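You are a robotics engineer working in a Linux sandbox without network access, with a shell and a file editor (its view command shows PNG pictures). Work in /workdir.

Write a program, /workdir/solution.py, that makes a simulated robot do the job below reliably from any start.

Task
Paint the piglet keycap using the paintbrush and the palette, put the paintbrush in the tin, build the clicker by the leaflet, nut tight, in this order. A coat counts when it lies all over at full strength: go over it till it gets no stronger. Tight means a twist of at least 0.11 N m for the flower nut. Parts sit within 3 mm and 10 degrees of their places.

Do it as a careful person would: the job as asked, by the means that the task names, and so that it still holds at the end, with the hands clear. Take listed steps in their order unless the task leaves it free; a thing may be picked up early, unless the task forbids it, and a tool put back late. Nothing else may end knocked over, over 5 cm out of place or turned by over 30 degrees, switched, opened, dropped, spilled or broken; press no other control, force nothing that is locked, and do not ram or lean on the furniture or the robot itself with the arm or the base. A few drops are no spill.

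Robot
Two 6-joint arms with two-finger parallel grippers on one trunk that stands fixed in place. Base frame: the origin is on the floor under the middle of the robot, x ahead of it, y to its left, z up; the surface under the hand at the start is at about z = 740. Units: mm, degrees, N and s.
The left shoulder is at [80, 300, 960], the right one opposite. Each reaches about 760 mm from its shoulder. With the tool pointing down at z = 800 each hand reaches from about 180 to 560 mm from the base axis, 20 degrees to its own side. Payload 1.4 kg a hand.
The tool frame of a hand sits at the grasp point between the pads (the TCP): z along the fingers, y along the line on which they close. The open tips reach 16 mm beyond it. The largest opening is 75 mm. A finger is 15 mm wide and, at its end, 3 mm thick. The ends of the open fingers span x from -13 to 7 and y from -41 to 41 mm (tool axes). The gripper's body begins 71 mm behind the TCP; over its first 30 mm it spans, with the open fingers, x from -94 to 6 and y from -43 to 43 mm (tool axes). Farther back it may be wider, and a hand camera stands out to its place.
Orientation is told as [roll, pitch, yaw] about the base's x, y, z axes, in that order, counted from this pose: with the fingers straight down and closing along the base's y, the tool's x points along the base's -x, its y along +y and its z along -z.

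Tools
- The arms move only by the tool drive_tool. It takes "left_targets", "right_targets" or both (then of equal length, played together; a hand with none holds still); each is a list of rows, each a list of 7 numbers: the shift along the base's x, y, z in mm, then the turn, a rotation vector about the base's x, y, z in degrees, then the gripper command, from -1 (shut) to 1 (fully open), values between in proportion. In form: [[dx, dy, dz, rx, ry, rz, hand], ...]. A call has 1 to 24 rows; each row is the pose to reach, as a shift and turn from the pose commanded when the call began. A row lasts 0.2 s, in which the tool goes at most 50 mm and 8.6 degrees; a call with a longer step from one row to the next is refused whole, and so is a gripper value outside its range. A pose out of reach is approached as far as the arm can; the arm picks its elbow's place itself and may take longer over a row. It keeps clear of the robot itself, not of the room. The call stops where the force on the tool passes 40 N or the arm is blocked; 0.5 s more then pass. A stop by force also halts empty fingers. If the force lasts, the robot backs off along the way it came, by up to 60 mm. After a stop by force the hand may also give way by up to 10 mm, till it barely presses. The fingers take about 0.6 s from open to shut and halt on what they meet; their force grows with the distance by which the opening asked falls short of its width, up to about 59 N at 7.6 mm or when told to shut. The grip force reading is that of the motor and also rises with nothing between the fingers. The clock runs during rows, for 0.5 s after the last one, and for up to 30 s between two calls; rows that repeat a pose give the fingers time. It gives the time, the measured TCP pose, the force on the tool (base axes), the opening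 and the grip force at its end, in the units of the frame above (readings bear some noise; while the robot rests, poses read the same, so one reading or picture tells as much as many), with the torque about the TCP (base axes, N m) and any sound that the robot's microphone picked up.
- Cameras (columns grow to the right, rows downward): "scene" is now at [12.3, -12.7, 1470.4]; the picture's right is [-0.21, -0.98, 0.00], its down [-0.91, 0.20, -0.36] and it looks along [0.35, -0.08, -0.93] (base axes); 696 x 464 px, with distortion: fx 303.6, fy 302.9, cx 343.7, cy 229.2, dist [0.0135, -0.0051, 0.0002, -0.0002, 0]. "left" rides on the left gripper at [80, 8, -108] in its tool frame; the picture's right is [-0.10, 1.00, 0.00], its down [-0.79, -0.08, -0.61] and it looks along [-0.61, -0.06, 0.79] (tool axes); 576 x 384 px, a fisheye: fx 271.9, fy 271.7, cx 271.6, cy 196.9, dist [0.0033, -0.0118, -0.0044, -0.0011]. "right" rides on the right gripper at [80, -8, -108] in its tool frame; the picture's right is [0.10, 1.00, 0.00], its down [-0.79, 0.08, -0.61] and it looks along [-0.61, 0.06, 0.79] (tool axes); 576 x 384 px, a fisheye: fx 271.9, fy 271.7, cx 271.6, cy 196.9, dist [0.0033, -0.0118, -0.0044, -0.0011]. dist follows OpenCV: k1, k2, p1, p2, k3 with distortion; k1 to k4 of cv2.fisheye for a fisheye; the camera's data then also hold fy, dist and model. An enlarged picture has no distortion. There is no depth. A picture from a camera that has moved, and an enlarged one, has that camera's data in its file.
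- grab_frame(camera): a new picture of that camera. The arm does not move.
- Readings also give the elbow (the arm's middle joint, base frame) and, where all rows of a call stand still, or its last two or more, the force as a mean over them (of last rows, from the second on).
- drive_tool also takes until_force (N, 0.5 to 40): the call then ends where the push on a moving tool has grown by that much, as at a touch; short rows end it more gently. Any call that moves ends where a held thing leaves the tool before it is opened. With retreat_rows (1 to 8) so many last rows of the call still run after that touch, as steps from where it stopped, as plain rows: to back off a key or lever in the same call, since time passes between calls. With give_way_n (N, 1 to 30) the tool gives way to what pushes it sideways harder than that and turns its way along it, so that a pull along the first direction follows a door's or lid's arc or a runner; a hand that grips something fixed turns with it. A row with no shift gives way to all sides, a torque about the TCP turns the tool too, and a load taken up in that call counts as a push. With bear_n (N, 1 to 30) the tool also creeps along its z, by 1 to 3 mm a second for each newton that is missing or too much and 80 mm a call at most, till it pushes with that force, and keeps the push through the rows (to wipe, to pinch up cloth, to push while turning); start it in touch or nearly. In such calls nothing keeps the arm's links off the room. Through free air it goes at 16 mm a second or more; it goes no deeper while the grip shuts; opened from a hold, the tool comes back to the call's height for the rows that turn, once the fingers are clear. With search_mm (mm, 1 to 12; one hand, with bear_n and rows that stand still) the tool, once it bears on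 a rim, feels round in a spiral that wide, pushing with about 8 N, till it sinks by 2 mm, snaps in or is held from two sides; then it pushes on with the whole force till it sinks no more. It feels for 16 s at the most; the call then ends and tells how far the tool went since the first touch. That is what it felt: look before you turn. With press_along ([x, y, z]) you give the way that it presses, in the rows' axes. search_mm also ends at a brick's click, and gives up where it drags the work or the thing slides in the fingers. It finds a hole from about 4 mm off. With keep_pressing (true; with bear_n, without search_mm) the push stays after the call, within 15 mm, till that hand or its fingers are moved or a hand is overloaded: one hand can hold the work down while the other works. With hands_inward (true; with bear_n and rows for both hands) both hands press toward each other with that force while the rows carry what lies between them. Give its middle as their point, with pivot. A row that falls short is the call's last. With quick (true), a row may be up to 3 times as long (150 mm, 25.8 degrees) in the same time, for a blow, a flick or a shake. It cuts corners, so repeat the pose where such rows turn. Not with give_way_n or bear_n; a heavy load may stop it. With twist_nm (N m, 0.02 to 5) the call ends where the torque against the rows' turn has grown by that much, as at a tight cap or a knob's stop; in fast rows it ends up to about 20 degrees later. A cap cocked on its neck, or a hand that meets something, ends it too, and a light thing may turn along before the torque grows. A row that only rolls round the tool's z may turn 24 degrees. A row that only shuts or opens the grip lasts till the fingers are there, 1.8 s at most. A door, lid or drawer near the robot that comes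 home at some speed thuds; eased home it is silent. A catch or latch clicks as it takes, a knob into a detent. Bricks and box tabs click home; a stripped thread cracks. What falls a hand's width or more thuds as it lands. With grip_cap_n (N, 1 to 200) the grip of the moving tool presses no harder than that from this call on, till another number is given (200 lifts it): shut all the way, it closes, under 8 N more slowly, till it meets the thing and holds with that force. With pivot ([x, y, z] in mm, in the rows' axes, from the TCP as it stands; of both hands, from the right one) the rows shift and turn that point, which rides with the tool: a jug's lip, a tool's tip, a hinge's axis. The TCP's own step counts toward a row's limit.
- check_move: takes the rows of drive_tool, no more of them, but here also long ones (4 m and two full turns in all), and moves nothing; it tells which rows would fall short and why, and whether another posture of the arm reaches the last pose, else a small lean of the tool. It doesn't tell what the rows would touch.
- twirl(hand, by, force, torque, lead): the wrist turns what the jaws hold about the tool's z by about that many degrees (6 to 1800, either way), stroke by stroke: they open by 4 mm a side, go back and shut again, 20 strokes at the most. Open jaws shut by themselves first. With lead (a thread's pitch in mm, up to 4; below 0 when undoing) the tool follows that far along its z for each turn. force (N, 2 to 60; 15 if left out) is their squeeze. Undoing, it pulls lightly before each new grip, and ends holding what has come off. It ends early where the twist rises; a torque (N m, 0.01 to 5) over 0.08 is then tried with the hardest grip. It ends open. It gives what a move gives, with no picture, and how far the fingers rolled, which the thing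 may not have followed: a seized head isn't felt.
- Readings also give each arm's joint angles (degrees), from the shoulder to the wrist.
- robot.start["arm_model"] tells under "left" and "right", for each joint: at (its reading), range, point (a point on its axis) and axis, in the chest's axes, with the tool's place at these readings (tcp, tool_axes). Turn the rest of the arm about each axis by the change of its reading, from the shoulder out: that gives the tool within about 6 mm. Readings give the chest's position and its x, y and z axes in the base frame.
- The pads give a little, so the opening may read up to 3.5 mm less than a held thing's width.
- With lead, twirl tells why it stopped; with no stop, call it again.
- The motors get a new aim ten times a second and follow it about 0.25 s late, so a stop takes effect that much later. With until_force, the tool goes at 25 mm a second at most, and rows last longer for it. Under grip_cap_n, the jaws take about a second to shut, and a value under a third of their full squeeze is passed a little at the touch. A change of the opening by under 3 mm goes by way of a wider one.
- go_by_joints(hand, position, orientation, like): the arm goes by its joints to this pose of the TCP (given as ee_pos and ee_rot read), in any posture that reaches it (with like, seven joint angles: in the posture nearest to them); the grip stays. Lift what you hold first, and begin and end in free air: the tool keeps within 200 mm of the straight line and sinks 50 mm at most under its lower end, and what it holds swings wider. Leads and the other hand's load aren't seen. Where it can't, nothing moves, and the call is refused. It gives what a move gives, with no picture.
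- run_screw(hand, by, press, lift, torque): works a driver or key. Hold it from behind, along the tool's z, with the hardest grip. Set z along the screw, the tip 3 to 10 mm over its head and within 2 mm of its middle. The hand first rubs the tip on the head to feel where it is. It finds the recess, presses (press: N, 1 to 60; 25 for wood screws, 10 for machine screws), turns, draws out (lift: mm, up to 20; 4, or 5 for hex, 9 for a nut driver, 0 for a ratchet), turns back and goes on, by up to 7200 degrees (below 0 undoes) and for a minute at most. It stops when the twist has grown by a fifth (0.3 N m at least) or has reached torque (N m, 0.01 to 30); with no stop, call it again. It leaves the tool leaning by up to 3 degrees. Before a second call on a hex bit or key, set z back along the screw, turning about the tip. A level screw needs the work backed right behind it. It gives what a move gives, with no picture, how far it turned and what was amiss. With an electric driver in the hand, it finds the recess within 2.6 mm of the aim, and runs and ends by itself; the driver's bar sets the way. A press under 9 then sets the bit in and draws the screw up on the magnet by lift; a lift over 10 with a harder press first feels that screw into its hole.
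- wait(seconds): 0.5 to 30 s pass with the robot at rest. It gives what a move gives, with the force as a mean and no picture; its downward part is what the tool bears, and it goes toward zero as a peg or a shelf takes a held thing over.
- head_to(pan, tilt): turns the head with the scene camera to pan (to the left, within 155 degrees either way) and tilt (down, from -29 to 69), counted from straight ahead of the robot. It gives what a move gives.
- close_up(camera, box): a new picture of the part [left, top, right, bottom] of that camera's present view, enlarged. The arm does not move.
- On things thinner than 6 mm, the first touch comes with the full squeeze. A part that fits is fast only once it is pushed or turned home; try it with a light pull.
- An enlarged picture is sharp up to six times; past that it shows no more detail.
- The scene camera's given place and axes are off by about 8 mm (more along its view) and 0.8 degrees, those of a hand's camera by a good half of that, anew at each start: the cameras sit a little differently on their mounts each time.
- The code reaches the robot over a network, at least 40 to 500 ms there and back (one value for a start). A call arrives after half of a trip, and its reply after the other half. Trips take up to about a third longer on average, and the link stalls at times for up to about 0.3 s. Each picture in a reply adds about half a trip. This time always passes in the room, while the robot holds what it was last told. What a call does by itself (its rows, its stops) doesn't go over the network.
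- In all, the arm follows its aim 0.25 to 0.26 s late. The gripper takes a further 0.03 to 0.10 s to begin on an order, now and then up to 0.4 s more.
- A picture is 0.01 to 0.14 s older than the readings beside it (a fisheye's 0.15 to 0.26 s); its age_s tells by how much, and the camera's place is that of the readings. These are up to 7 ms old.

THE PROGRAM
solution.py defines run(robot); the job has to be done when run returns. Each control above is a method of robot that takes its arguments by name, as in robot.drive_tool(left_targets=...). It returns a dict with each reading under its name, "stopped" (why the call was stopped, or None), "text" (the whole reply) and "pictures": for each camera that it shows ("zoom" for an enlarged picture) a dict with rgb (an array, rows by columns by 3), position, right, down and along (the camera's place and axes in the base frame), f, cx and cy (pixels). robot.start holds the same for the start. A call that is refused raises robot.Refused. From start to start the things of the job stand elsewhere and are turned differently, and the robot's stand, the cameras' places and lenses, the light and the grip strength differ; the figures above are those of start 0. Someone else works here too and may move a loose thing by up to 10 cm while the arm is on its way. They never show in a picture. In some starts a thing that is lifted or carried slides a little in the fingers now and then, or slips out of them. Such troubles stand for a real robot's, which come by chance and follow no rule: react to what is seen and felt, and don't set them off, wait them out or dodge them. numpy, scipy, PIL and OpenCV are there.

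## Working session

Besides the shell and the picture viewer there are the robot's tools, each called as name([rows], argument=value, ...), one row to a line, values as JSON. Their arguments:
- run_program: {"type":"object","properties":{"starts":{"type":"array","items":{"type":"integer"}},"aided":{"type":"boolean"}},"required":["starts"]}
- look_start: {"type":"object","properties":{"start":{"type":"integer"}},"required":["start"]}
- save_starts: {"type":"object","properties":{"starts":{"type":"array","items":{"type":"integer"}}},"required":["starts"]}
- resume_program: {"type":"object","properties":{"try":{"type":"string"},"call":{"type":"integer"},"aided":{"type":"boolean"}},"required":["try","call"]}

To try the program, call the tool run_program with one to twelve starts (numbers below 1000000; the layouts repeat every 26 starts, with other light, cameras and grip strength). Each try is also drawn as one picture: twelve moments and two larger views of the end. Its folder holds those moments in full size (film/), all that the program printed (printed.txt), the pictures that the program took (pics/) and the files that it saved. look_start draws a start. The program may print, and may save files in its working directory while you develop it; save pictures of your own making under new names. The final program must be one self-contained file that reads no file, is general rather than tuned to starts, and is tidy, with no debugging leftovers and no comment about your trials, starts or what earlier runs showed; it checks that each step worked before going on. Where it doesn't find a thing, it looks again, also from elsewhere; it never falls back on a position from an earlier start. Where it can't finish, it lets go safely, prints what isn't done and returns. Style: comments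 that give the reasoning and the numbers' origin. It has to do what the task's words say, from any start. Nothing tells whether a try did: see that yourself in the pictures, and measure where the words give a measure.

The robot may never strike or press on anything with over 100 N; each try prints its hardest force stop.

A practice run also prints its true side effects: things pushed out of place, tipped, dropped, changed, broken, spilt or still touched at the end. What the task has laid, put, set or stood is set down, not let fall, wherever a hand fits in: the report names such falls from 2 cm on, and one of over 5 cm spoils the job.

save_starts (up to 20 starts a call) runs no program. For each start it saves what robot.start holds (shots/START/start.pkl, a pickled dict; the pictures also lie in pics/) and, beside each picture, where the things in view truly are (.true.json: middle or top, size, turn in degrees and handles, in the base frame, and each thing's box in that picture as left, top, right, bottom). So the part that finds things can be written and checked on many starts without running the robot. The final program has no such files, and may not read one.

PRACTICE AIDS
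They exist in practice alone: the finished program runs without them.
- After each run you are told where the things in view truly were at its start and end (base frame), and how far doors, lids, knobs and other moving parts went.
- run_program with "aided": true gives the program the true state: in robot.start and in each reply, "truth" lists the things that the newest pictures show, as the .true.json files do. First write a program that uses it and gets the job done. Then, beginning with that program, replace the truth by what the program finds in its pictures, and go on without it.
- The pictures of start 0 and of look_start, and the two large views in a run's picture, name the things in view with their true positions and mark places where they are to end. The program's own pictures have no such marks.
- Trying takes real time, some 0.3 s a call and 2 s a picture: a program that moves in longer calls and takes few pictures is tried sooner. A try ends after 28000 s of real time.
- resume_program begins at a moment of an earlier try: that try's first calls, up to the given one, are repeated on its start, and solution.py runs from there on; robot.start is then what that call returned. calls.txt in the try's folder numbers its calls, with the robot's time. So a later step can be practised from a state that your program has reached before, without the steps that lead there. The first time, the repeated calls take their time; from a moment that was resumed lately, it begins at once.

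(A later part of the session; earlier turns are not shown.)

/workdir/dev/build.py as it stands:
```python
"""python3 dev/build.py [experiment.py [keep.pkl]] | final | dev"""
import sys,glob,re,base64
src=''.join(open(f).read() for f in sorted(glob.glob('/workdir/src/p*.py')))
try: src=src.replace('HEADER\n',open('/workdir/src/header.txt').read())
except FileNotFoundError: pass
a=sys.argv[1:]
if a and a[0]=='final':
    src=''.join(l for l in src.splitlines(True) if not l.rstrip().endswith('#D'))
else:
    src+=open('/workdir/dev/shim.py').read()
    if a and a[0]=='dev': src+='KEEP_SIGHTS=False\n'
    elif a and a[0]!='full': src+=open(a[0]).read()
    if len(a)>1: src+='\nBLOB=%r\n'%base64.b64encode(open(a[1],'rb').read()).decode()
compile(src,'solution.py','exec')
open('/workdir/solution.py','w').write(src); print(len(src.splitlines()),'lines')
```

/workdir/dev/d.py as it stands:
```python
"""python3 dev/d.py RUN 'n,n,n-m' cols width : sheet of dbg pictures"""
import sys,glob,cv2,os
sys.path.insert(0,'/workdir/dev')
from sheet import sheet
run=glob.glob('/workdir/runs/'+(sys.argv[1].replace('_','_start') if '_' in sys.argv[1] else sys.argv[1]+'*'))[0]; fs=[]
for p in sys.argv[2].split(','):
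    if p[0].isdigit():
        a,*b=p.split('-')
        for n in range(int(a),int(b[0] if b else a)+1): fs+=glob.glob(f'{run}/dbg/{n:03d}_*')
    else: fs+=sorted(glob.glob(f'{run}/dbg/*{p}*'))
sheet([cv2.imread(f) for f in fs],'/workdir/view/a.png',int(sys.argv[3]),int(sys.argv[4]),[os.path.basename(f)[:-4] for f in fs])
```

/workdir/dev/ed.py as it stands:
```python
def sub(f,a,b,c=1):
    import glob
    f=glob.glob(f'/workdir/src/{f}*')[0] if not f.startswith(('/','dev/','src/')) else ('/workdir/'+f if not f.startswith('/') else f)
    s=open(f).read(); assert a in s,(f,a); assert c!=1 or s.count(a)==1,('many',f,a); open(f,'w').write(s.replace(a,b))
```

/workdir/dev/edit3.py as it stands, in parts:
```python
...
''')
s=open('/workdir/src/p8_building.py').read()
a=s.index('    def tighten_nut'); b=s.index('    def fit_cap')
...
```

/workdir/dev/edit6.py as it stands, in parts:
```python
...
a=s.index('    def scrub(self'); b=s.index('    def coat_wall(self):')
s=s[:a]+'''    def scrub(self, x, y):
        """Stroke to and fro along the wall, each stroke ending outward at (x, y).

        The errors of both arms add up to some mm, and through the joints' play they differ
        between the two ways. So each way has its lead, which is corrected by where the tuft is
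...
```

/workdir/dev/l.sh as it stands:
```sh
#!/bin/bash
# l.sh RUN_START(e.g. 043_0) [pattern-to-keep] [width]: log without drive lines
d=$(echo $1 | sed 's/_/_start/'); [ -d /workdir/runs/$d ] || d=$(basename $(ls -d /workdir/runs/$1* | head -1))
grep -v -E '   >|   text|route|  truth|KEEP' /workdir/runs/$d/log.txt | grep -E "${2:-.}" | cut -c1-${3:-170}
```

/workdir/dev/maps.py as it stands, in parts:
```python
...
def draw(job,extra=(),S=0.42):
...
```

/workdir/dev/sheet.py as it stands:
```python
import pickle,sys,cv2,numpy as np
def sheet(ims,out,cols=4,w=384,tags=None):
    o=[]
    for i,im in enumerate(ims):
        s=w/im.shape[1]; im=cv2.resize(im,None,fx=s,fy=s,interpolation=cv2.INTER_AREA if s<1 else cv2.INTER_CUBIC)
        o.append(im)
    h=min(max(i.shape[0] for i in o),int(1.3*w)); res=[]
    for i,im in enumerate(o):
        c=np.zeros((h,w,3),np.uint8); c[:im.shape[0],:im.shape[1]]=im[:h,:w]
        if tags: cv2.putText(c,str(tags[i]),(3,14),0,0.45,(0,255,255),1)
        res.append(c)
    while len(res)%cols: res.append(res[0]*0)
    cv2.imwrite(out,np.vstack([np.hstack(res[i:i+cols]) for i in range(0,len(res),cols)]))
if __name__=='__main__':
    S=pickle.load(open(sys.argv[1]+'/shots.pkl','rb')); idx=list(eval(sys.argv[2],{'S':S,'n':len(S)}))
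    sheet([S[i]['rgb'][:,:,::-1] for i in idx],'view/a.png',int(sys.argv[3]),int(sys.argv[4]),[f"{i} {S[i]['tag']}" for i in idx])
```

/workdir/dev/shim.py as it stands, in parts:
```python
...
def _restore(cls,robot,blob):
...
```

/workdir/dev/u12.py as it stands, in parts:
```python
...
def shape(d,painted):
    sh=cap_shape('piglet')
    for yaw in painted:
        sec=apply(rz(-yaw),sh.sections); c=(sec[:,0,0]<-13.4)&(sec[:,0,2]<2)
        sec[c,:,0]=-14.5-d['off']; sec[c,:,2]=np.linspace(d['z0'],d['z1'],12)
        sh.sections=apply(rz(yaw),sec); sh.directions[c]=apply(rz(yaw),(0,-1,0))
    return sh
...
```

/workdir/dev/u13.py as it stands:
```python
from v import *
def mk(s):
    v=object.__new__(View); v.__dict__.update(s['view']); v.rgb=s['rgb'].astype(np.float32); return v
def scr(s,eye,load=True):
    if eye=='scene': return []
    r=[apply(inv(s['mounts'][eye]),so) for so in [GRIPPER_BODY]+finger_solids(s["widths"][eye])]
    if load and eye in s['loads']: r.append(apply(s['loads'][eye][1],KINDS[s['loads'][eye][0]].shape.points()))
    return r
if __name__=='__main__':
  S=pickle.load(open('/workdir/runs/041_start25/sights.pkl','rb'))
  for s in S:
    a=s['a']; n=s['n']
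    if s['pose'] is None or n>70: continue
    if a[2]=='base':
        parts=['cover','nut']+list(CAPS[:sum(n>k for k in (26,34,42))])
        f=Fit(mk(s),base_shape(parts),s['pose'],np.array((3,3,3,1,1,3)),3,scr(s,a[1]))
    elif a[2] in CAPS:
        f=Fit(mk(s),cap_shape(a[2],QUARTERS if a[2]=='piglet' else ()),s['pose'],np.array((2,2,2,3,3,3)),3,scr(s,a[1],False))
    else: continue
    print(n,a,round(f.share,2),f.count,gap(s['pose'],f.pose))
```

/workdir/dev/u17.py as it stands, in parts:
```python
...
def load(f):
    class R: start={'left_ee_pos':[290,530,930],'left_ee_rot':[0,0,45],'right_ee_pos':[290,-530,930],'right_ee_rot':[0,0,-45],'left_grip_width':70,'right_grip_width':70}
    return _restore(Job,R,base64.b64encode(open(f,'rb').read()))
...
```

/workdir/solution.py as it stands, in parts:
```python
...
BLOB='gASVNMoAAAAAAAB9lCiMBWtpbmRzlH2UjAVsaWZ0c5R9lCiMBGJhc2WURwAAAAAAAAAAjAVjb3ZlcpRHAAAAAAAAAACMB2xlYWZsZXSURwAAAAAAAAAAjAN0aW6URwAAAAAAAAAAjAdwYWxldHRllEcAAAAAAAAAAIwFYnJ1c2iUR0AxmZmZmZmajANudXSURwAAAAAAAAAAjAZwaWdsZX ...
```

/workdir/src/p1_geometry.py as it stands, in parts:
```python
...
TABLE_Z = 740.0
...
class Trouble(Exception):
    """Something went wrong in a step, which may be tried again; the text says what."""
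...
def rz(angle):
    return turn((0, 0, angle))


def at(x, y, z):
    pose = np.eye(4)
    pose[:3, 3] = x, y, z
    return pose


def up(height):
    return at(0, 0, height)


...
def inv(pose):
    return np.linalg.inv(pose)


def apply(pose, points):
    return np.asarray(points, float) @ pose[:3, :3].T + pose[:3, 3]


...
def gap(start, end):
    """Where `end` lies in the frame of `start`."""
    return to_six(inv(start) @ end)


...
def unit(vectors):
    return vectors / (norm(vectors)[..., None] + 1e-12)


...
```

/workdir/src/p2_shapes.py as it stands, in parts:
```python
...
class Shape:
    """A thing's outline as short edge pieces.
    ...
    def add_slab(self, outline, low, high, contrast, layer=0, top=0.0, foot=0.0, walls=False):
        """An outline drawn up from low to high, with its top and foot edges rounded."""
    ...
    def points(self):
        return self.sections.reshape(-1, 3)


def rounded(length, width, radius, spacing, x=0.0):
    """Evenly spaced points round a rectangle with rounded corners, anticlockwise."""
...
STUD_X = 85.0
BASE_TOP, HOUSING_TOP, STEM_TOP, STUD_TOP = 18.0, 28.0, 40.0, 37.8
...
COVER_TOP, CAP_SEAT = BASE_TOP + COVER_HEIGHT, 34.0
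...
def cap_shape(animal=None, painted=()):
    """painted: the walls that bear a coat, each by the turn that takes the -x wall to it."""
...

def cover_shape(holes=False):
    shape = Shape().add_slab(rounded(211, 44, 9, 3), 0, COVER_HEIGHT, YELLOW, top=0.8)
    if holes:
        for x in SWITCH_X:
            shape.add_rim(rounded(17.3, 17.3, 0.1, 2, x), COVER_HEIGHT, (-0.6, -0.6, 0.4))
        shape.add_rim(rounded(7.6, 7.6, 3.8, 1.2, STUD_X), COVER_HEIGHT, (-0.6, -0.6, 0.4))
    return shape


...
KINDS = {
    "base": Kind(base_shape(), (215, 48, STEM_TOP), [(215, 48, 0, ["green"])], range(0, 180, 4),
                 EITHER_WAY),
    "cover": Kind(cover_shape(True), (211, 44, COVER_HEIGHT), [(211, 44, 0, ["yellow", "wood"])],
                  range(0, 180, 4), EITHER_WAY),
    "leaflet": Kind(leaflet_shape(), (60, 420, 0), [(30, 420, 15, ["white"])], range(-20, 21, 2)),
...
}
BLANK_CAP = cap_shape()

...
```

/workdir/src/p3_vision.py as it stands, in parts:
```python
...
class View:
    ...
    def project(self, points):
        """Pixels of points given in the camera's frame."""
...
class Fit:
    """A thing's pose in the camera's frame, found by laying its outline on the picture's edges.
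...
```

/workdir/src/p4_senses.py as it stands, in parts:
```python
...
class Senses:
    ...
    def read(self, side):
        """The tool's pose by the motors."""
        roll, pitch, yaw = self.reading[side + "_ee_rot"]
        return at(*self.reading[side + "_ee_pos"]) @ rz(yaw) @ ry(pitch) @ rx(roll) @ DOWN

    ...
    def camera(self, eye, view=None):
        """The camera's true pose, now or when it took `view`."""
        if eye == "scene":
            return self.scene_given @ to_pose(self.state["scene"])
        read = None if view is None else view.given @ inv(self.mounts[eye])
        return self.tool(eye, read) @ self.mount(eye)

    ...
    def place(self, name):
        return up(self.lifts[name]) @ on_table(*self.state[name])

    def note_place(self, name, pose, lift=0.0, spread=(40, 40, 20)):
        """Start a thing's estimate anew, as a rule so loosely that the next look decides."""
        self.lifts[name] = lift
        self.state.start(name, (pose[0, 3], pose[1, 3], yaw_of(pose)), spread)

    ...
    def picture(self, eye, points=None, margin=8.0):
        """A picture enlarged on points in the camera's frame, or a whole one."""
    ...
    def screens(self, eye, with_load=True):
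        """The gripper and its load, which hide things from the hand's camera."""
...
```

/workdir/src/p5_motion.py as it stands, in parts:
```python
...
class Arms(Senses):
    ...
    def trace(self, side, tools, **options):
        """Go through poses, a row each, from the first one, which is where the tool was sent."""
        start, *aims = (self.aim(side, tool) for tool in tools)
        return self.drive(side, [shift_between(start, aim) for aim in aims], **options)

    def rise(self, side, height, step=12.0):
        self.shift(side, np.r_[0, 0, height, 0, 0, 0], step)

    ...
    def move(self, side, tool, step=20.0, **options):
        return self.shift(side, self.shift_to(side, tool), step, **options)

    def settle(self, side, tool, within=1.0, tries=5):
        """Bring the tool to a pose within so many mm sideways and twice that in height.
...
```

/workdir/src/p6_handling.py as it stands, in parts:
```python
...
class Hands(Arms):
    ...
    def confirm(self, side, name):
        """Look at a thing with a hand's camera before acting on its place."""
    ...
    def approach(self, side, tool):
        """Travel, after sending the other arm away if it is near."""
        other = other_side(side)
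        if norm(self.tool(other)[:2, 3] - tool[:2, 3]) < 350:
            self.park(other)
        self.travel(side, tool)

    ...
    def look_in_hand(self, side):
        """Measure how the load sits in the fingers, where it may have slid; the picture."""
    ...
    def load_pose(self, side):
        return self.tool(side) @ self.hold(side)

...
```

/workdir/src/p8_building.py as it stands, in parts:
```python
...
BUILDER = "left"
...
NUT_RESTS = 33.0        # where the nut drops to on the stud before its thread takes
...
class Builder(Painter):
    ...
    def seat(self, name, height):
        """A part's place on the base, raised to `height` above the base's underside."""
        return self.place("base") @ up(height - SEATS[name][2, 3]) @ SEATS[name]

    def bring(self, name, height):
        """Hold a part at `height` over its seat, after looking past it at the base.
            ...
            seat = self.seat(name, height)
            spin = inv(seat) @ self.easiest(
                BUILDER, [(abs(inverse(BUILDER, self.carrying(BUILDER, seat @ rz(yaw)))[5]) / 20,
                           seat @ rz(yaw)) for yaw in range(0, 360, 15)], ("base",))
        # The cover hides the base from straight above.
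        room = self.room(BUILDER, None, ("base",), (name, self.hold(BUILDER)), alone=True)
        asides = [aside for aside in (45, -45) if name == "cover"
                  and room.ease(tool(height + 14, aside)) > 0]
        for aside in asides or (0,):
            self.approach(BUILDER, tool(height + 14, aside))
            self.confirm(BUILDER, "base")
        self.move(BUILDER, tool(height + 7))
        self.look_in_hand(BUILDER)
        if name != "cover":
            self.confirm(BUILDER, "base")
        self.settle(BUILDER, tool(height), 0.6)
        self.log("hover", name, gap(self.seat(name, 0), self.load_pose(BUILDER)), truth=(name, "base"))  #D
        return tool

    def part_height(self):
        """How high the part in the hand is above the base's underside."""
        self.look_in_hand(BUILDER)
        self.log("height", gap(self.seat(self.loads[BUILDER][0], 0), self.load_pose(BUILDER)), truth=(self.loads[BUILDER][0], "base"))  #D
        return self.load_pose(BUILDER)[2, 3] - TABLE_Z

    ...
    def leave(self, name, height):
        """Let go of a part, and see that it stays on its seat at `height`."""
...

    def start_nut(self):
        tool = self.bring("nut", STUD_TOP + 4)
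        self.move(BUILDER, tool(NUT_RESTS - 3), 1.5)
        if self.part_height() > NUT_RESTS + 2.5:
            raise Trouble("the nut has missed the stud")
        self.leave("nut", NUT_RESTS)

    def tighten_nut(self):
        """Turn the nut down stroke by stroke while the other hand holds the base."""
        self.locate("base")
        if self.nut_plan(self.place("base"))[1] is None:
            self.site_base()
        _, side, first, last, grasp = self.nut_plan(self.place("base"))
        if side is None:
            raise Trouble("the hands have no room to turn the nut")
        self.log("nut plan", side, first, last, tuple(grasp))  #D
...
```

```bash
cd /workdir/dev; cat > u21.py <<'EOF'
from u13 import *
def stud(c=(0,-0.6,0.4),top=1.0,r=3.0,low=COVER_TOP+0.5):
    return Shape().add_slab(rounded(2*r, 2*r, r, 0.6, STUD_X), low, STUD_TOP, c, 2, top=top, walls=True)
ims=[]
for run,ns in (('043_start10',(149,151,153,155,157,159,161,163)),('043_start21',(168,170,172,174))):
  for s in pickle.load(open(f'/workdir/runs/{run}/sights.pkl','rb')):
    if s['n'] not in ns: continue
    v=mk(s); cam=s['cams']['left']; base=s['places']['base']; g=inv(cam)@base
    sc=scr(s,'left',False)+[apply(s['pose'],KINDS['nut'].shape.points())]
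    f=Fit(v,stud(),g,np.array((2,2,.01,.01,.01,.01)),2.5,sc)
    nut=apply(inv(f.pose),s['pose'][:3,3])-(STUD_X,0,0); old=apply(inv(g),s['pose'][:3,3])-(STUD_X,0,0)
    print(s['n'],f'{f.share:.2f} {f.count}',gap(g,f.pose)[:2],'nut old',old,'new',nut,'cam dir',unit(inv(g)[:3,3]-(STUD_X,0,32)))
    im=draw(f,2); u=(2*v.project(apply(g,(STUD_X,0,36)))).astype(int); im=np.pad(im,((200,200),(200,200),(0,0)))[u[1]+50:u[1]+350,u[0]+50:u[0]+350]; ims.append(np.ascontiguousarray(im))
sheet(ims,'/workdir/view/a.png',4,300,['']*12)
EOF
OMP_NUM_THREADS=1 python3 u21.py
```

```text
149 0.54 15 [-0.25 -1.24] nut old [-1.73  0.02 48.48] new [-1.47  1.26 48.48] cam dir [-0.47 -0.44  0.76]
151 0.00 0 [-0.  0.] nut old [ 0.09  0.37 37.64] new [ 0.09  0.37 37.64] cam dir [-0.49 -0.47  0.73]
153 0.59 27 [-2.74  0.33] nut old [ 1.03  0.78 50.54] new [ 3.77  0.45 50.54] cam dir [-0.46 -0.44  0.77]
155 0.00 0 [-0.74 -2.33] nut old [ 0.57  0.37 37.52] new [ 1.31  2.7  37.52] cam dir [-0.49 -0.47  0.73]
157 0.50 16 [-1.55 -0.49] nut old [ 0.1  -0.05 48.32] new [ 1.65  0.43 48.31] cam dir [-0.47 -0.45  0.76]
159 0.47 8 [-1.17 -1.02] nut old [ 0.98  1.3  37.69] new [ 2.15  2.32 37.69] cam dir [-0.49 -0.47  0.73]
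161 0.32 8 [-2.17 -1.75] nut old [-1.94 -1.14 45.89] new [ 0.22  0.61 45.89] cam dir [-0.48 -0.45  0.75]
163 0.00 0 [0. 0.] nut old [-0.13 -0.18 33.07] new [-0.13 -0.18 33.07] cam dir [-0.5  -0.48  0.72]
168 0.38 6 [-0.23  1.42] nut old [ 1.85 -0.32 48.67] new [ 2.09 -1.74 48.67] cam dir [0.27 0.41 0.87]
170 0.00 0 [-0.  0.] nut old [-0.55 -0.33 37.66] new [-0.55 -0.33 37.66] cam dir [0.28 0.42 0.86]
172 0.53 8 [0.83 0.01] nut old [-0.7   0.3  48.34] new [-1.54  0.29 48.34] cam dir [0.27 0.4  0.88]
174 0.00 0 [0. 0.] nut old [-0.54 -0.19 33.31] new [-0.54 -0.19 33.31] cam dir [0.28 0.44 0.85]
```

View /workdir/view/a.png

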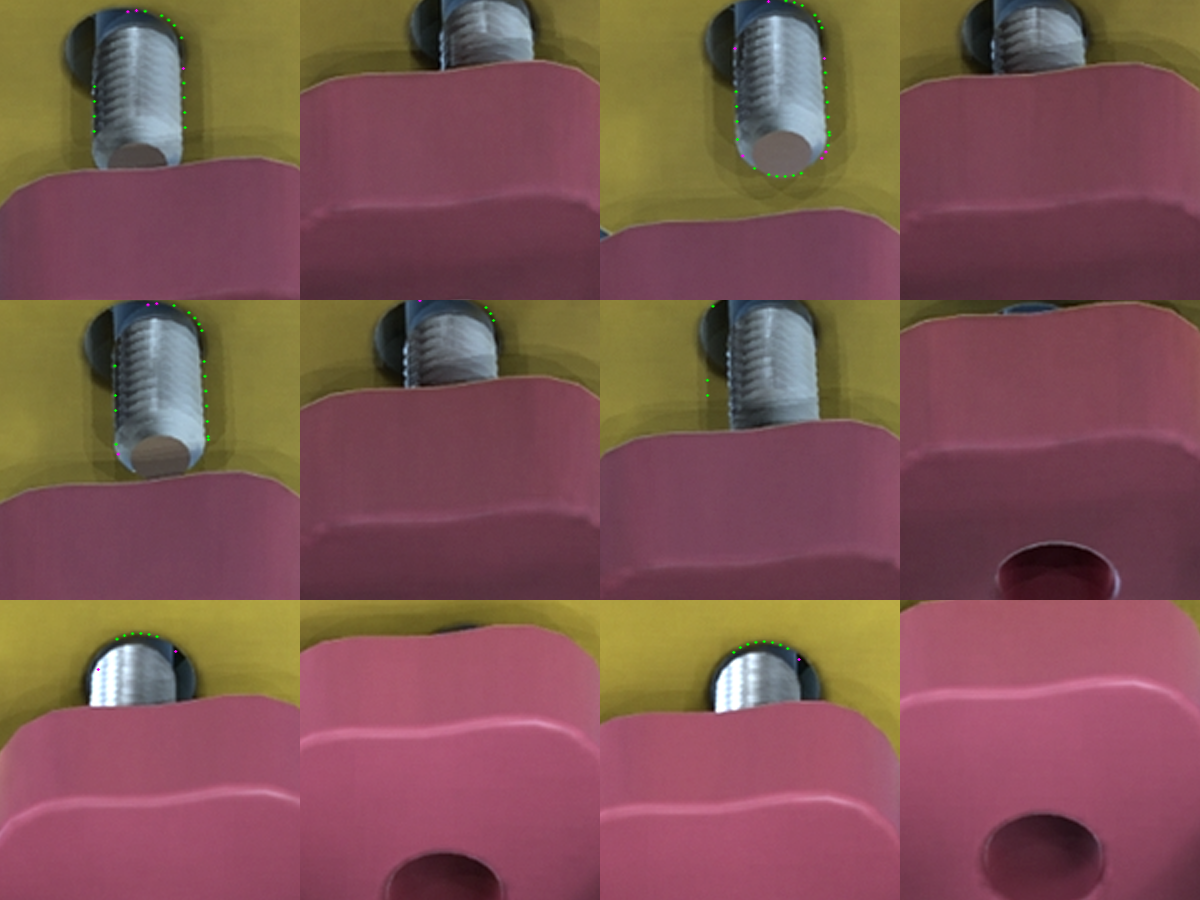

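```bash
cd /workdir/dev; cat > edit11.py <<'EOF'
from ed import sub
sub('p8','''        tool = self.bring("nut", STUD_TOP + 4)
        self.move(BUILDER, tool(NUT_RESTS - 3), 1.5)
        if self.part_height() > NUT_RESTS + 2.5:
            raise Trouble("the nut has missed the stud")
        self.leave("nut", NUT_RESTS)
''','''        """The nut's bore takes the stud from 0.8 mm off at most, and the aim is no better than
        that. So it is set down lightly at the aim and round about it, till it sinks."""
        tool = self.bring("nut", STUD_TOP + 4)
        sent, down = tool(STUD_TOP + 4), np.linspace(STUD_TOP + 3, NUT_RESTS - 2, 8)
        for radius, angle in [(0, 0)] + [(1.1, angle) for angle in range(0, 360, 60)] + [
                (2.0, angle) for angle in range(15, 360, 45)]:
            aside = at(*apply(rz(angle), (radius, 0, 0)))
            hop = STUD_TOP + np.array([8, 14, 14, 11, 8, 5]) if radius else []
            tools = [aside @ tool(height) for height in np.r_[hop, down, down[-1]]]
            self.trace(BUILDER, [sent] + tools)
            sent = tools[-1]
            self.log("peck", radius, angle, aside[:2, 3], self.load_pose(BUILDER)[:3, 3] - self.seat("nut", 0)[:3, 3])  #D
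            if self.load_pose(BUILDER)[2, 3] < TABLE_Z + NUT_RESTS + 2.5:
                break
        if self.part_height() > NUT_RESTS + 2.5:
            raise Trouble("the nut has missed the stud")
        self.leave("nut", NUT_RESTS)
''')
EOF
PYTHONPATH=. python3 edit11.py; cd ..; grep KEEP runs/043_start10/log.txt; cat > dev/x29.py <<'EOF'

def experiment(robot):
    job=_restore(Job,robot,BLOB); job.leaflet_margin=12
    job.leave=lambda *a: job.rise('left',25,5.0)
    for i in range(6):
        try: job.start_nut()
        except Trouble as e: job.log('TROUBLE',e); job.rise('left',30,5.0)
EOF
python3 dev/build.py dev/x29.py runs/043_start10/keep_7.pkl
```

```text
[14 4] KEEP 17 call 14
[32 34] KEEP 16 call 32
[52 60] KEEP 15 call 52
[130 236] KEEP 14 call 130
[192 379] KEEP 13 call 192
[254 530] KEEP 12 call 254
[315 679] KEEP 11 call 315
[325 694] KEEP 10 call 325
[332 705] KEEP 9 call 332
[350 756] KEEP 8 call 350
[375 796] KEEP 7 call 375
[439 882] KEEP 6 call 439
[620 1232] KEEP 5 call 620
[650 1281] KEEP 4 call 650
[674 1314] KEEP 3 call 674
[711 1367] KEEP 2 call 711
[735 1401] KEEP 1 call 735
[737 1408] KEEP 0 call 737
2318 lines
```

resume_program(try="043_start10", call=375, aided=true)

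```text
start 10: the program ran to its end; ended at 1092 s after 135 calls; force stops 0; side effects: ck nut is still touched; picture: runs/051_start10/film.png
truly, at the start (base frame, mm): paintbrush middle [415.0, -327.0, 762.0], turned 26.0 degrees; piglet keycap middle [336.0, 28.0, 747.0], turned 104.0 degrees; palette middle [384.0, -134.0, 745.0], turned -129.0 degrees; tin top [212.0, -326.0, 744.0], turned 95.0 degrees; clicker base middle [211.0, -26.0, 759.0], turned -91.0 degrees; clicker cover middle [502.0, 200.0, 744.0], turned 3.0 degrees; flower nut middle [266.0, 150.0, 747.0], turned -80.0 degrees; hen keycap middle [383.0, 111.0, 747.0], turned -66.0 degrees; cow keycap middle [434.0, -22.0, 747.0], turned -113.0 degrees; panda keycap middle [237.0, 208.0, 747.0], turned -152.0 degrees; brush rest middle [418.0, -331.0, 752.0], turned -64.0 degrees; tin middle [212.0, -326.0, 749.0], turned 95.0 degrees; leaflet middle [581.0, -103.0, 873.0], turned -90.0 degrees; first switch stem middle [212.0, 52.0, 774.0], slid to -0.0 (shut 0.0, open 3.0)
truly, at the end (base frame, mm): paintbrush middle [212.0, -328.0, 749.0], turned 5.0 degrees; palette middle [384.0, -133.0, 745.0], turned -129.0 degrees; tin top [212.0, -326.0, 744.0], turned 95.0 degrees; clicker base middle [300.0, -80.0, 759.0], turned -121.0 degrees; clicker cover middle [299.0, -80.0, 762.0], turned -122.0 degrees; flower nut middle [255.0, -152.0, 792.0], turned -74.0 degrees; cow keycap middle [434.0, -22.0, 747.0], turned -113.0 degrees; fourth switch stem middle [281.0, -111.0, 774.0], slid to -0.0 (shut 0.0, open 3.0); third switch stem middle [301.0, -78.0, 774.0], slid to -0.0 (shut 0.0, open 3.0); second switch stem middle [320.0, -46.0, 774.0], slid to -0.0 (shut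 0.0, open 3.0); first switch stem middle [340.0, -13.0, 774.0], slid to -0.0 (shut 0.0, open 3.0); tin middle [212.0, -326.0, 749.0], turned 95.0 degrees; brush rest middle [417.0, -330.0, 752.0], turned -64.0 degrees; leaflet middle [581.0, -103.0, 873.0], turned -90.0 degrees
truly, parts that move: first switch stem slides from 0 (shut) to 3 (open) mm: -0 at the start, -0 to -0 on the way, -0 at the end; second switch stem slides from 0 (shut) to 3 (open) mm: -0 at the start, -0 to -0 on the way, -0 at the end; third switch stem slides from 0 (shut) to 3 (open) mm: -0 at the start, -0 to -0 on the way, -0 at the end; fourth switch stem slides from 0 (shut) to 3 (open) mm: -0 at the start, -0 to -0 on the way, -0 at the end
```

```bash
cd /workdir; ls runs | tail -1; dev/l.sh 051_10 'peck|hover|height|TROUBLE|END|Error' 130 | head -120
```

```text
051_start10
[18 821] hover nut [  0.2    0.15  41.69   0.12   0.17 120.11] 
[19 824] peck 0 0 [0. 0.] [ 0.72 -1.93 37.73] 
[20 827] peck 1.10 0 [1.1 0. ] [ 1.16 -1.35 37.69] 
[21 831] peck 1.10 60 [0.55 0.95] [ 0.72 -0.37 37.91] 
[22 834] peck 1.10 120 [-0.55  0.95] [-0.2   0.36 37.35] 
[23 838] peck 1.10 180 [-1.1  0. ] [-0.62 -0.68 37.61] 
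[24 841] peck 1.10 240 [-0.55 -0.95] [-0.18 -1.78 37.69] 
[25 845] peck 1.10 300 [ 0.55 -0.95] [ 0.51 -1.87 37.69] 
[26 848] peck 2.00 15 [1.93 0.52] [ 1.12 -0.76 37.6 ] 
[27 852] peck 2.00 60 [1.   1.73] [-0.53  0.07 37.35] 
[28 856] peck 2.00 105 [-0.52  1.93] [-0.76  1.48 37.6 ] 
[29 859] peck 2.00 150 [-1.73  1.  ] [-1.11  0.22 37.83] 
[30 863] peck 2.00 195 [-1.93 -0.52] [-0.99 -1.91 37.56] 
[31 866] peck 2.00 240 [-1.   -1.73] [-0.66 -2.77 37.58] 
[32 870] peck 2.00 285 [ 0.52 -1.93] [ 0.62 -3.15 37.76] 
[33 874] peck 2.00 330 [ 1.73 -1.  ] [ 1.59 -2.9  37.61] 
[34 874] height [  1.8    2.76  37.56  -0.53  -0.23 120.1 ] 
[34 874] TROUBLE the nut has missed the stud 
[44 887] hover nut [ -0.25   0.28  41.77   0.18   0.12 119.96] 
[45 890] peck 0 0 [0. 0.] [ 0.72 -0.48 37.51] 
[46 893] peck 1.10 0 [1.1 0. ] [ 1.72 -1.   37.46] 
[47 897] peck 1.10 60 [0.55 0.95] [ 0.91 -0.38 37.71] 
[48 900] peck 1.10 120 [-0.55  0.95] [ 0.28  0.52 36.93] 
[49 904] peck 1.10 180 [-1.1  0. ] [ 0.26 -0.73 37.38] 
[50 908] peck 1.10 240 [-0.55 -0.95] [ 0.25 -0.96 37.33] 
[51 911] peck 1.10 300 [ 0.55 -0.95] [ 1.15 -1.38 37.29] 
[52 915] peck 2.00 15 [1.93 0.52] [ 2.51 -0.47 37.37] 
[53 918] peck 2.00 60 [1.   1.73] [ 1.01  0.57 37.06] 
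[54 922] peck 2.00 105 [-0.52  1.93] [ 0.15  1.49 33.85] 
[55 922] height [ -1.34  -0.66  33.85  -0.05  -0.01 119.95] 
[66 937] hover nut [ -0.12   0.52  41.65   0.01  -0.05 119.9 ] 
[67 940] peck 0 0 [0. 0.] [ 0.89 -0.95 37.25] 
[68 943] peck 1.10 0 [1.1 0. ] [ 1.61 -1.58 37.31] 
[69 947] peck 1.10 60 [0.55 0.95] [ 1.24 -0.08 37.13] 
[70 950] peck 1.10 120 [-0.55  0.95] [ 0.24  0.24 36.97] 
[71 954] peck 1.10 180 [-1.1  0. ] [ 0.08 -0.27 37.27] 
[72 958] peck 1.10 240 [-0.55 -0.95] [ 0.87 -2.29 37.4 ] 
[73 961] peck 1.10 300 [ 0.55 -0.95] [ 1.44 -2.18 37.1 ] 
[74 965] peck 2.00 15 [1.93 0.52] [ 1.79 -0.07 37.21] 
[75 968] peck 2.00 60 [1.   1.73] [ 1.46  1.83 33.68] 
[76 968] height [ -2.56   0.14  33.95   0.21  -0.19 120.02] 
[85 980] hover nut [ -0.07  -0.3   41.16  -0.08   0.25 119.96] 
[86 982] peck 0 0 [0. 0.] [-0.33 -0.04 37.14] 
[87 986] peck 1.10 0 [1.1 0. ] [ 0.38  0.01 37.26] 
[88 990] peck 1.10 60 [0.55 0.95] [-0.78  2.18 37.19] 
[89 993] peck 1.10 120 [-0.55  0.95] [-0.9   2.13 37.13] 
[90 997] peck 1.10 180 [-1.1  0. ] [-0.75 -0.18 37.3 ] 
[91 1000] peck 1.10 240 [-0.55 -0.95] [-1.01  0.43 36.91] 
[92 1004] peck 1.10 300 [ 0.55 -0.95] [ 0.05 -0.93 37.32] 
[93 1007] peck 2.00 15 [1.93 0.52] [ 2.13  1.55 32.41] 
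[94 1007] height [ -2.43   1.01  32.52  -0.39   0.17 119.92] 
[106 1022] hover nut [  0.1   -0.33  42.17  -0.11   0.13 119.84] 
[107 1024] peck 0 0 [0. 0.] [-0.34 -1.09 37.4 ] 
[108 1028] peck 1.10 0 [1.1 0. ] [-0.03  0.14 37.85] 
[109 1031] peck 1.10 60 [0.55 0.95] [-0.39  0.13 37.66] 
[110 1035] peck 1.10 120 [-0.55  0.95] [-0.68  0.22 37.86] 
[111 1038] peck 1.10 180 [-1.1  0. ] [-1.16  0.05 37.89] 
[112 1042] peck 1.10 240 [-0.55 -0.95] [-1.14 -0.61 37.81] 
[113 1045] peck 1.10 300 [ 0.55 -0.95] [ 0.19 -1.66 37.73] 
[114 1049] peck 2.00 15 [1.93 0.52] [ 0.26  0.25 37.85] 
[115 1052] peck 2.00 60 [1.   1.73] [-0.27  1.2  37.93] 
[116 1056] peck 2.00 105 [-0.52  1.93] [-1.09  0.62 37.77] 
[117 1060] peck 2.00 150 [-1.73  1.  ] [-1.98  0.94 37.81] 
[118 1063] peck 2.00 195 [-1.93 -0.52] [-1.96 -0.99 37.85] 
[119 1067] peck 2.00 240 [-1.   -1.73] [-1.76 -2.84 38.39] 
[120 1070] peck 2.00 285 [ 0.52 -1.93] [-0.53 -2.47 37.92] 
[121 1074] peck 2.00 330 [ 1.73 -1.  ] [ 0.72 -2.54 37.72] 
[122 1074] height [  1.8    1.81  37.8   -0.03  -0.26 120.07] 
[122 1074] TROUBLE the nut has missed the stud 
[132 1088] hover nut [ -0.01   0.4   42.44  -0.08  -0.02 120.07] 
[133 1090] peck 0 0 [0. 0.] [ 0.11  0.3  32.8 ] 
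[134 1090] height [ -0.54  -0.19  33.15   0.07  -0.25 119.94] 
[135 1092] END real 244.66
```

```bash
cd /workdir/dev; cat > edit12.py <<'EOF'
from ed import sub
f='/workdir/src/p8_building.py'; s=open(f).read()
a=s.index('    def start_nut(self):'); b=s.index('    def tighten_nut(self):')
s=s[:a]+'''    def aim_at_stud(self):
        """Shift the base's place to where its stud is seen; its outline may be 2 mm out."""
        guess = inv(self.camera(BUILDER)) @ self.place("base")
        view = self.picture(BUILDER, apply(guess, STUD.points()), 10)
        guess = inv(self.camera(BUILDER, view)) @ self.place("base")
        fit = max((Fit(view, STUD, guess @ at(x, y, 0), (2, 2, 0.01, 0.01, 0.01, 0.01), 1.5,
                       self.screens(BUILDER)) for x in (-1.5, 1.5) for y in (-1.5, 1.5)),
                  key=lambda fit: fit.count)
        self.log("stud", f"{fit.share:.2f} {fit.count}", gap(guess, fit.pose)[:2], fit=fit)  #D
        if fit.share >= 0.6 and fit.count >= 15:
            self.note_place("base", self.camera(BUILDER, view) @ fit.pose, 0.0, (3, 3, 2))

    def start_nut(self):
        """The nut's bore takes the stud from 0.8 mm off at most, and the aim is not much better.
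        So it is set down lightly at the aim and then round about it, till it sinks."""
        tool = self.bring("nut", STUD_TOP + 4)
        sent, down = tool(STUD_TOP + 4), np.linspace(STUD_TOP + 3, NUT_RESTS - 1.5, 8)
        for aside in [up(0)] + [at(*apply(rz(angle), (1.1, 0, 0))) for angle in range(0, 360, 72)]:
            tools = [aside @ tool(height) for height in np.r_[down, down[-1]]]
            self.trace(BUILDER, [sent] + tools)
            self.log("peck", aside[:2, 3], self.load_pose(BUILDER)[:3, 3] - self.seat("nut", 0)[:3, 3])  #D
            if self.load_pose(BUILDER)[2, 3] < TABLE_Z + NUT_RESTS + 2.5:
                if self.part_height() < NUT_RESTS + 2.5:
                    return self.leave("nut", NUT_RESTS)
            sent = aside @ tool(STUD_TOP + 14)
            self.trace(BUILDER, [tools[-1], aside @ tool(STUD_TOP + 5), sent])
        raise Trouble("the nut has missed the stud")

'''+s[b:]
open(f,'w').write(s)
sub('p8','''        for aside in asides or (0,):
            self.approach(BUILDER, tool(height + 14, aside))
            self.confirm(BUILDER, "base")
        self.move(BUILDER, tool(height + 7))
        self.look_in_hand(BUILDER)
        if name != "cover":
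            self.confirm(BUILDER, "base")
        self.settle(BUILDER, tool(height), 0.6)
''','''        # The nut hides the stud's top from less than 30 mm above it.
        near = height + (28 if name == "nut" else 7)
        for aside in asides or (0,):
            self.approach(BUILDER, tool(near + 7, aside))
            self.confirm(BUILDER, "base")
        self.move(BUILDER, tool(near))
        self.look_in_hand(BUILDER)
        if name != "cover":
            self.confirm(BUILDER, "base")
        if name == "nut":
            self.aim_at_stud()
        self.settle(BUILDER, tool(height), 0.6)
''')
sub('p8','''sent, down = tool(STUD_TOP + 4), np.linspace(STUD_TOP + 3, NUT_RESTS - 1.5, 8)''','''sent, down = tool(STUD_TOP + 4), np.linspace(STUD_TOP + 4, NUT_RESTS - 1.5, 9)''')
sub('p8','''            tools = [aside @ tool(height) for height in np.r_[down, down[-1]]]
            self.trace(BUILDER, [sent] + tools)
''','''            high = sent[2, 3] - tool(0)[2, 3]
            tools = [aside @ tool(height) for height in np.r_[np.arange(high, down[0], -3), down,
                                                              down[-1]]]
            self.trace(BUILDER, [sent] + tools)
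''')
sub('p2','''def cover_shape(holes=False):''','''def stud_shape():
    """The grey stud against the yellow cover, without its foot, which stands in a dark hole."""
    shape = Shape().add_slab(rounded(6, 6, 3, 0.4, STUD_X), COVER_TOP, STUD_TOP, (0, -0.5, 0.5),
                             top=1.6, walls=True)
    shape.solids.append((rounded(9, 9, 4.5, 1, STUD_X) + (0, 0, COVER_TOP), 1))
    return shape


def cover_shape(holes=False):''')
sub('p2','''BLANK_CAP = cap_shape()''','''BLANK_CAP, STUD = cap_shape(), stud_shape()''')
EOF
PYTHONPATH=. python3 edit12.py; cd ..; python3 dev/build.py dev/x29.py runs/043_start10/keep_7.pkl
```

```text
2341 lines
```

resume_program(try="043_start10", call=375, aided=true)

```text
start 10: the program ran to its end; ended at 915 s after 92 calls; force stops 0; side effects: ck nut is still touched; picture: runs/052_start10/film.png
truly, at the start (base frame, mm): paintbrush middle [415.0, -327.0, 762.0], turned 26.0 degrees; piglet keycap middle [336.0, 28.0, 747.0], turned 104.0 degrees; palette middle [384.0, -134.0, 745.0], turned -129.0 degrees; tin top [212.0, -326.0, 744.0], turned 95.0 degrees; clicker base middle [211.0, -26.0, 759.0], turned -91.0 degrees; clicker cover middle [502.0, 200.0, 744.0], turned 3.0 degrees; flower nut middle [266.0, 150.0, 747.0], turned -80.0 degrees; hen keycap middle [383.0, 111.0, 747.0], turned -66.0 degrees; cow keycap middle [434.0, -22.0, 747.0], turned -113.0 degrees; panda keycap middle [237.0, 208.0, 747.0], turned -152.0 degrees; brush rest middle [418.0, -331.0, 752.0], turned -64.0 degrees; tin middle [212.0, -326.0, 749.0], turned 95.0 degrees; leaflet middle [581.0, -103.0, 873.0], turned -90.0 degrees; first switch stem middle [212.0, 52.0, 774.0], slid to -0.0 (shut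 0.0, open 3.0)
truly, at the end (base frame, mm): paintbrush middle [212.0, -328.0, 749.0], turned 5.0 degrees; palette middle [384.0, -133.0, 745.0], turned -129.0 degrees; tin top [212.0, -326.0, 744.0], turned 95.0 degrees; clicker base middle [289.0, -68.0, 759.0], turned -122.0 degrees; clicker cover middle [289.0, -69.0, 762.0], turned -122.0 degrees; flower nut middle [246.0, -144.0, 795.0], turned -74.0 degrees; cow keycap middle [434.0, -22.0, 747.0], turned -113.0 degrees; fourth switch stem middle [270.0, -99.0, 774.0], slid to -0.0 (shut 0.0, open 3.0); third switch stem middle [290.0, -67.0, 774.0], slid to -0.0 (shut 0.0, open 3.0); second switch stem middle [311.0, -34.0, 774.0], slid to -0.0 (shut 0.0, open 3.0); first switch stem middle [331.0, -2.0, 774.0], slid to -0.0 (shut 0.0, open 3.0); tin middle [212.0, -326.0, 749.0], turned 95.0 degrees; brush rest middle [417.0, -330.0, 752.0], turned -64.0 degrees; leaflet middle [581.0, -103.0, 873.0], turned -90.0 degrees
truly, parts that move: first switch stem slides from 0 (shut) to 3 (open) mm: -0 at the start, -0 to -0 on the way, -0 at the end; second switch stem slides from 0 (shut) to 3 (open) mm: -0 at the start, -0 to -0 on the way, -0 at the end; third switch stem slides from 0 (shut) to 3 (open) mm: -0 at the start, -0 to -0 on the way, -0 at the end; fourth switch stem slides from 0 (shut) to 3 (open) mm: -0 at the start, -0 to -0 on the way, -0 at the end
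```

```bash
cd /workdir; ls runs | tail -1; dev/l.sh 052_10 'peck|stud|hover|height|TROUBLE|END|Error' 130 | head -120; python3 dev/d.py 052_10 stud 3 400
```

```text
052_start10
[16 814] stud 0.97 30 [-0.99  0.29] #7
[21 824] hover nut [  0.15  -0.88  41.62   0.03   0.17 119.89] 
[22 827] peck [0. 0.] [-0.12 -0.74 37.2 ] 
[24 831] peck [1.1 0. ] [ 0.76 -0.82 37.29] 
[26 835] peck [0.34 1.05] [-0.31  0.54 34.65] 
[27 835] height [ -0.44  -0.6   34.84  -0.01  -0.17 119.87] 
[34 840] stud 0.97 30 [-1.06  0.26] #12
[36 845] hover nut [ -0.04   0.5   42.38  -0.13   0.03 120.2 ] 
[37 847] peck [0. 0.] [-0.1   0.33 32.14] 
[38 847] height [ -0.23  -0.23  32.14   0.15  -0.11 120.27] 
[45 853] stud 0.97 29 [-0.61  0.22] #17
[50 863] hover nut [ -0.81  -1.28  39.68   0.2    0.36 119.93] 
[51 865] peck [0. 0.] [-0.91  0.24 32.07] 
[52 865] height [  0.26  -0.95  32.     0.06  -0.1  120.1 ] 
[59 871] stud 0.97 30 [-0.86 -0.02] #22
[61 875] hover nut [ -0.41   0.12  41.31  -0.14  -0.08 119.87] 
[62 877] peck [0. 0.] [-0.38  0.91 31.87] 
[63 877] height [ -0.72  -0.86  31.97   0.07   0.01 120.01] 
[70 882] stud 0.87 27 [-0.94 -0.06] #27
[75 892] hover nut [ -1.05  -1.07  39.41   0.12   0.26 120.06] 
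[76 895] peck [0. 0.] [-0.02  1.01 31.73] 
[77 895] height [ -0.9   -0.55  31.77   0.2   -0.18 120.33] 
[84 900] stud 0.97 29 [-0.8  -0.09] #32
[89 910] hover nut [  0.36   0.16  41.61   0.03  -0.03 119.9 ] 
[90 913] peck [0. 0.] [-0.53  0.04 31.79] 
[91 913] height [  0.12  -0.61  31.89  -0.07   0.16 120.05] 
[92 915] END real 112.24
```

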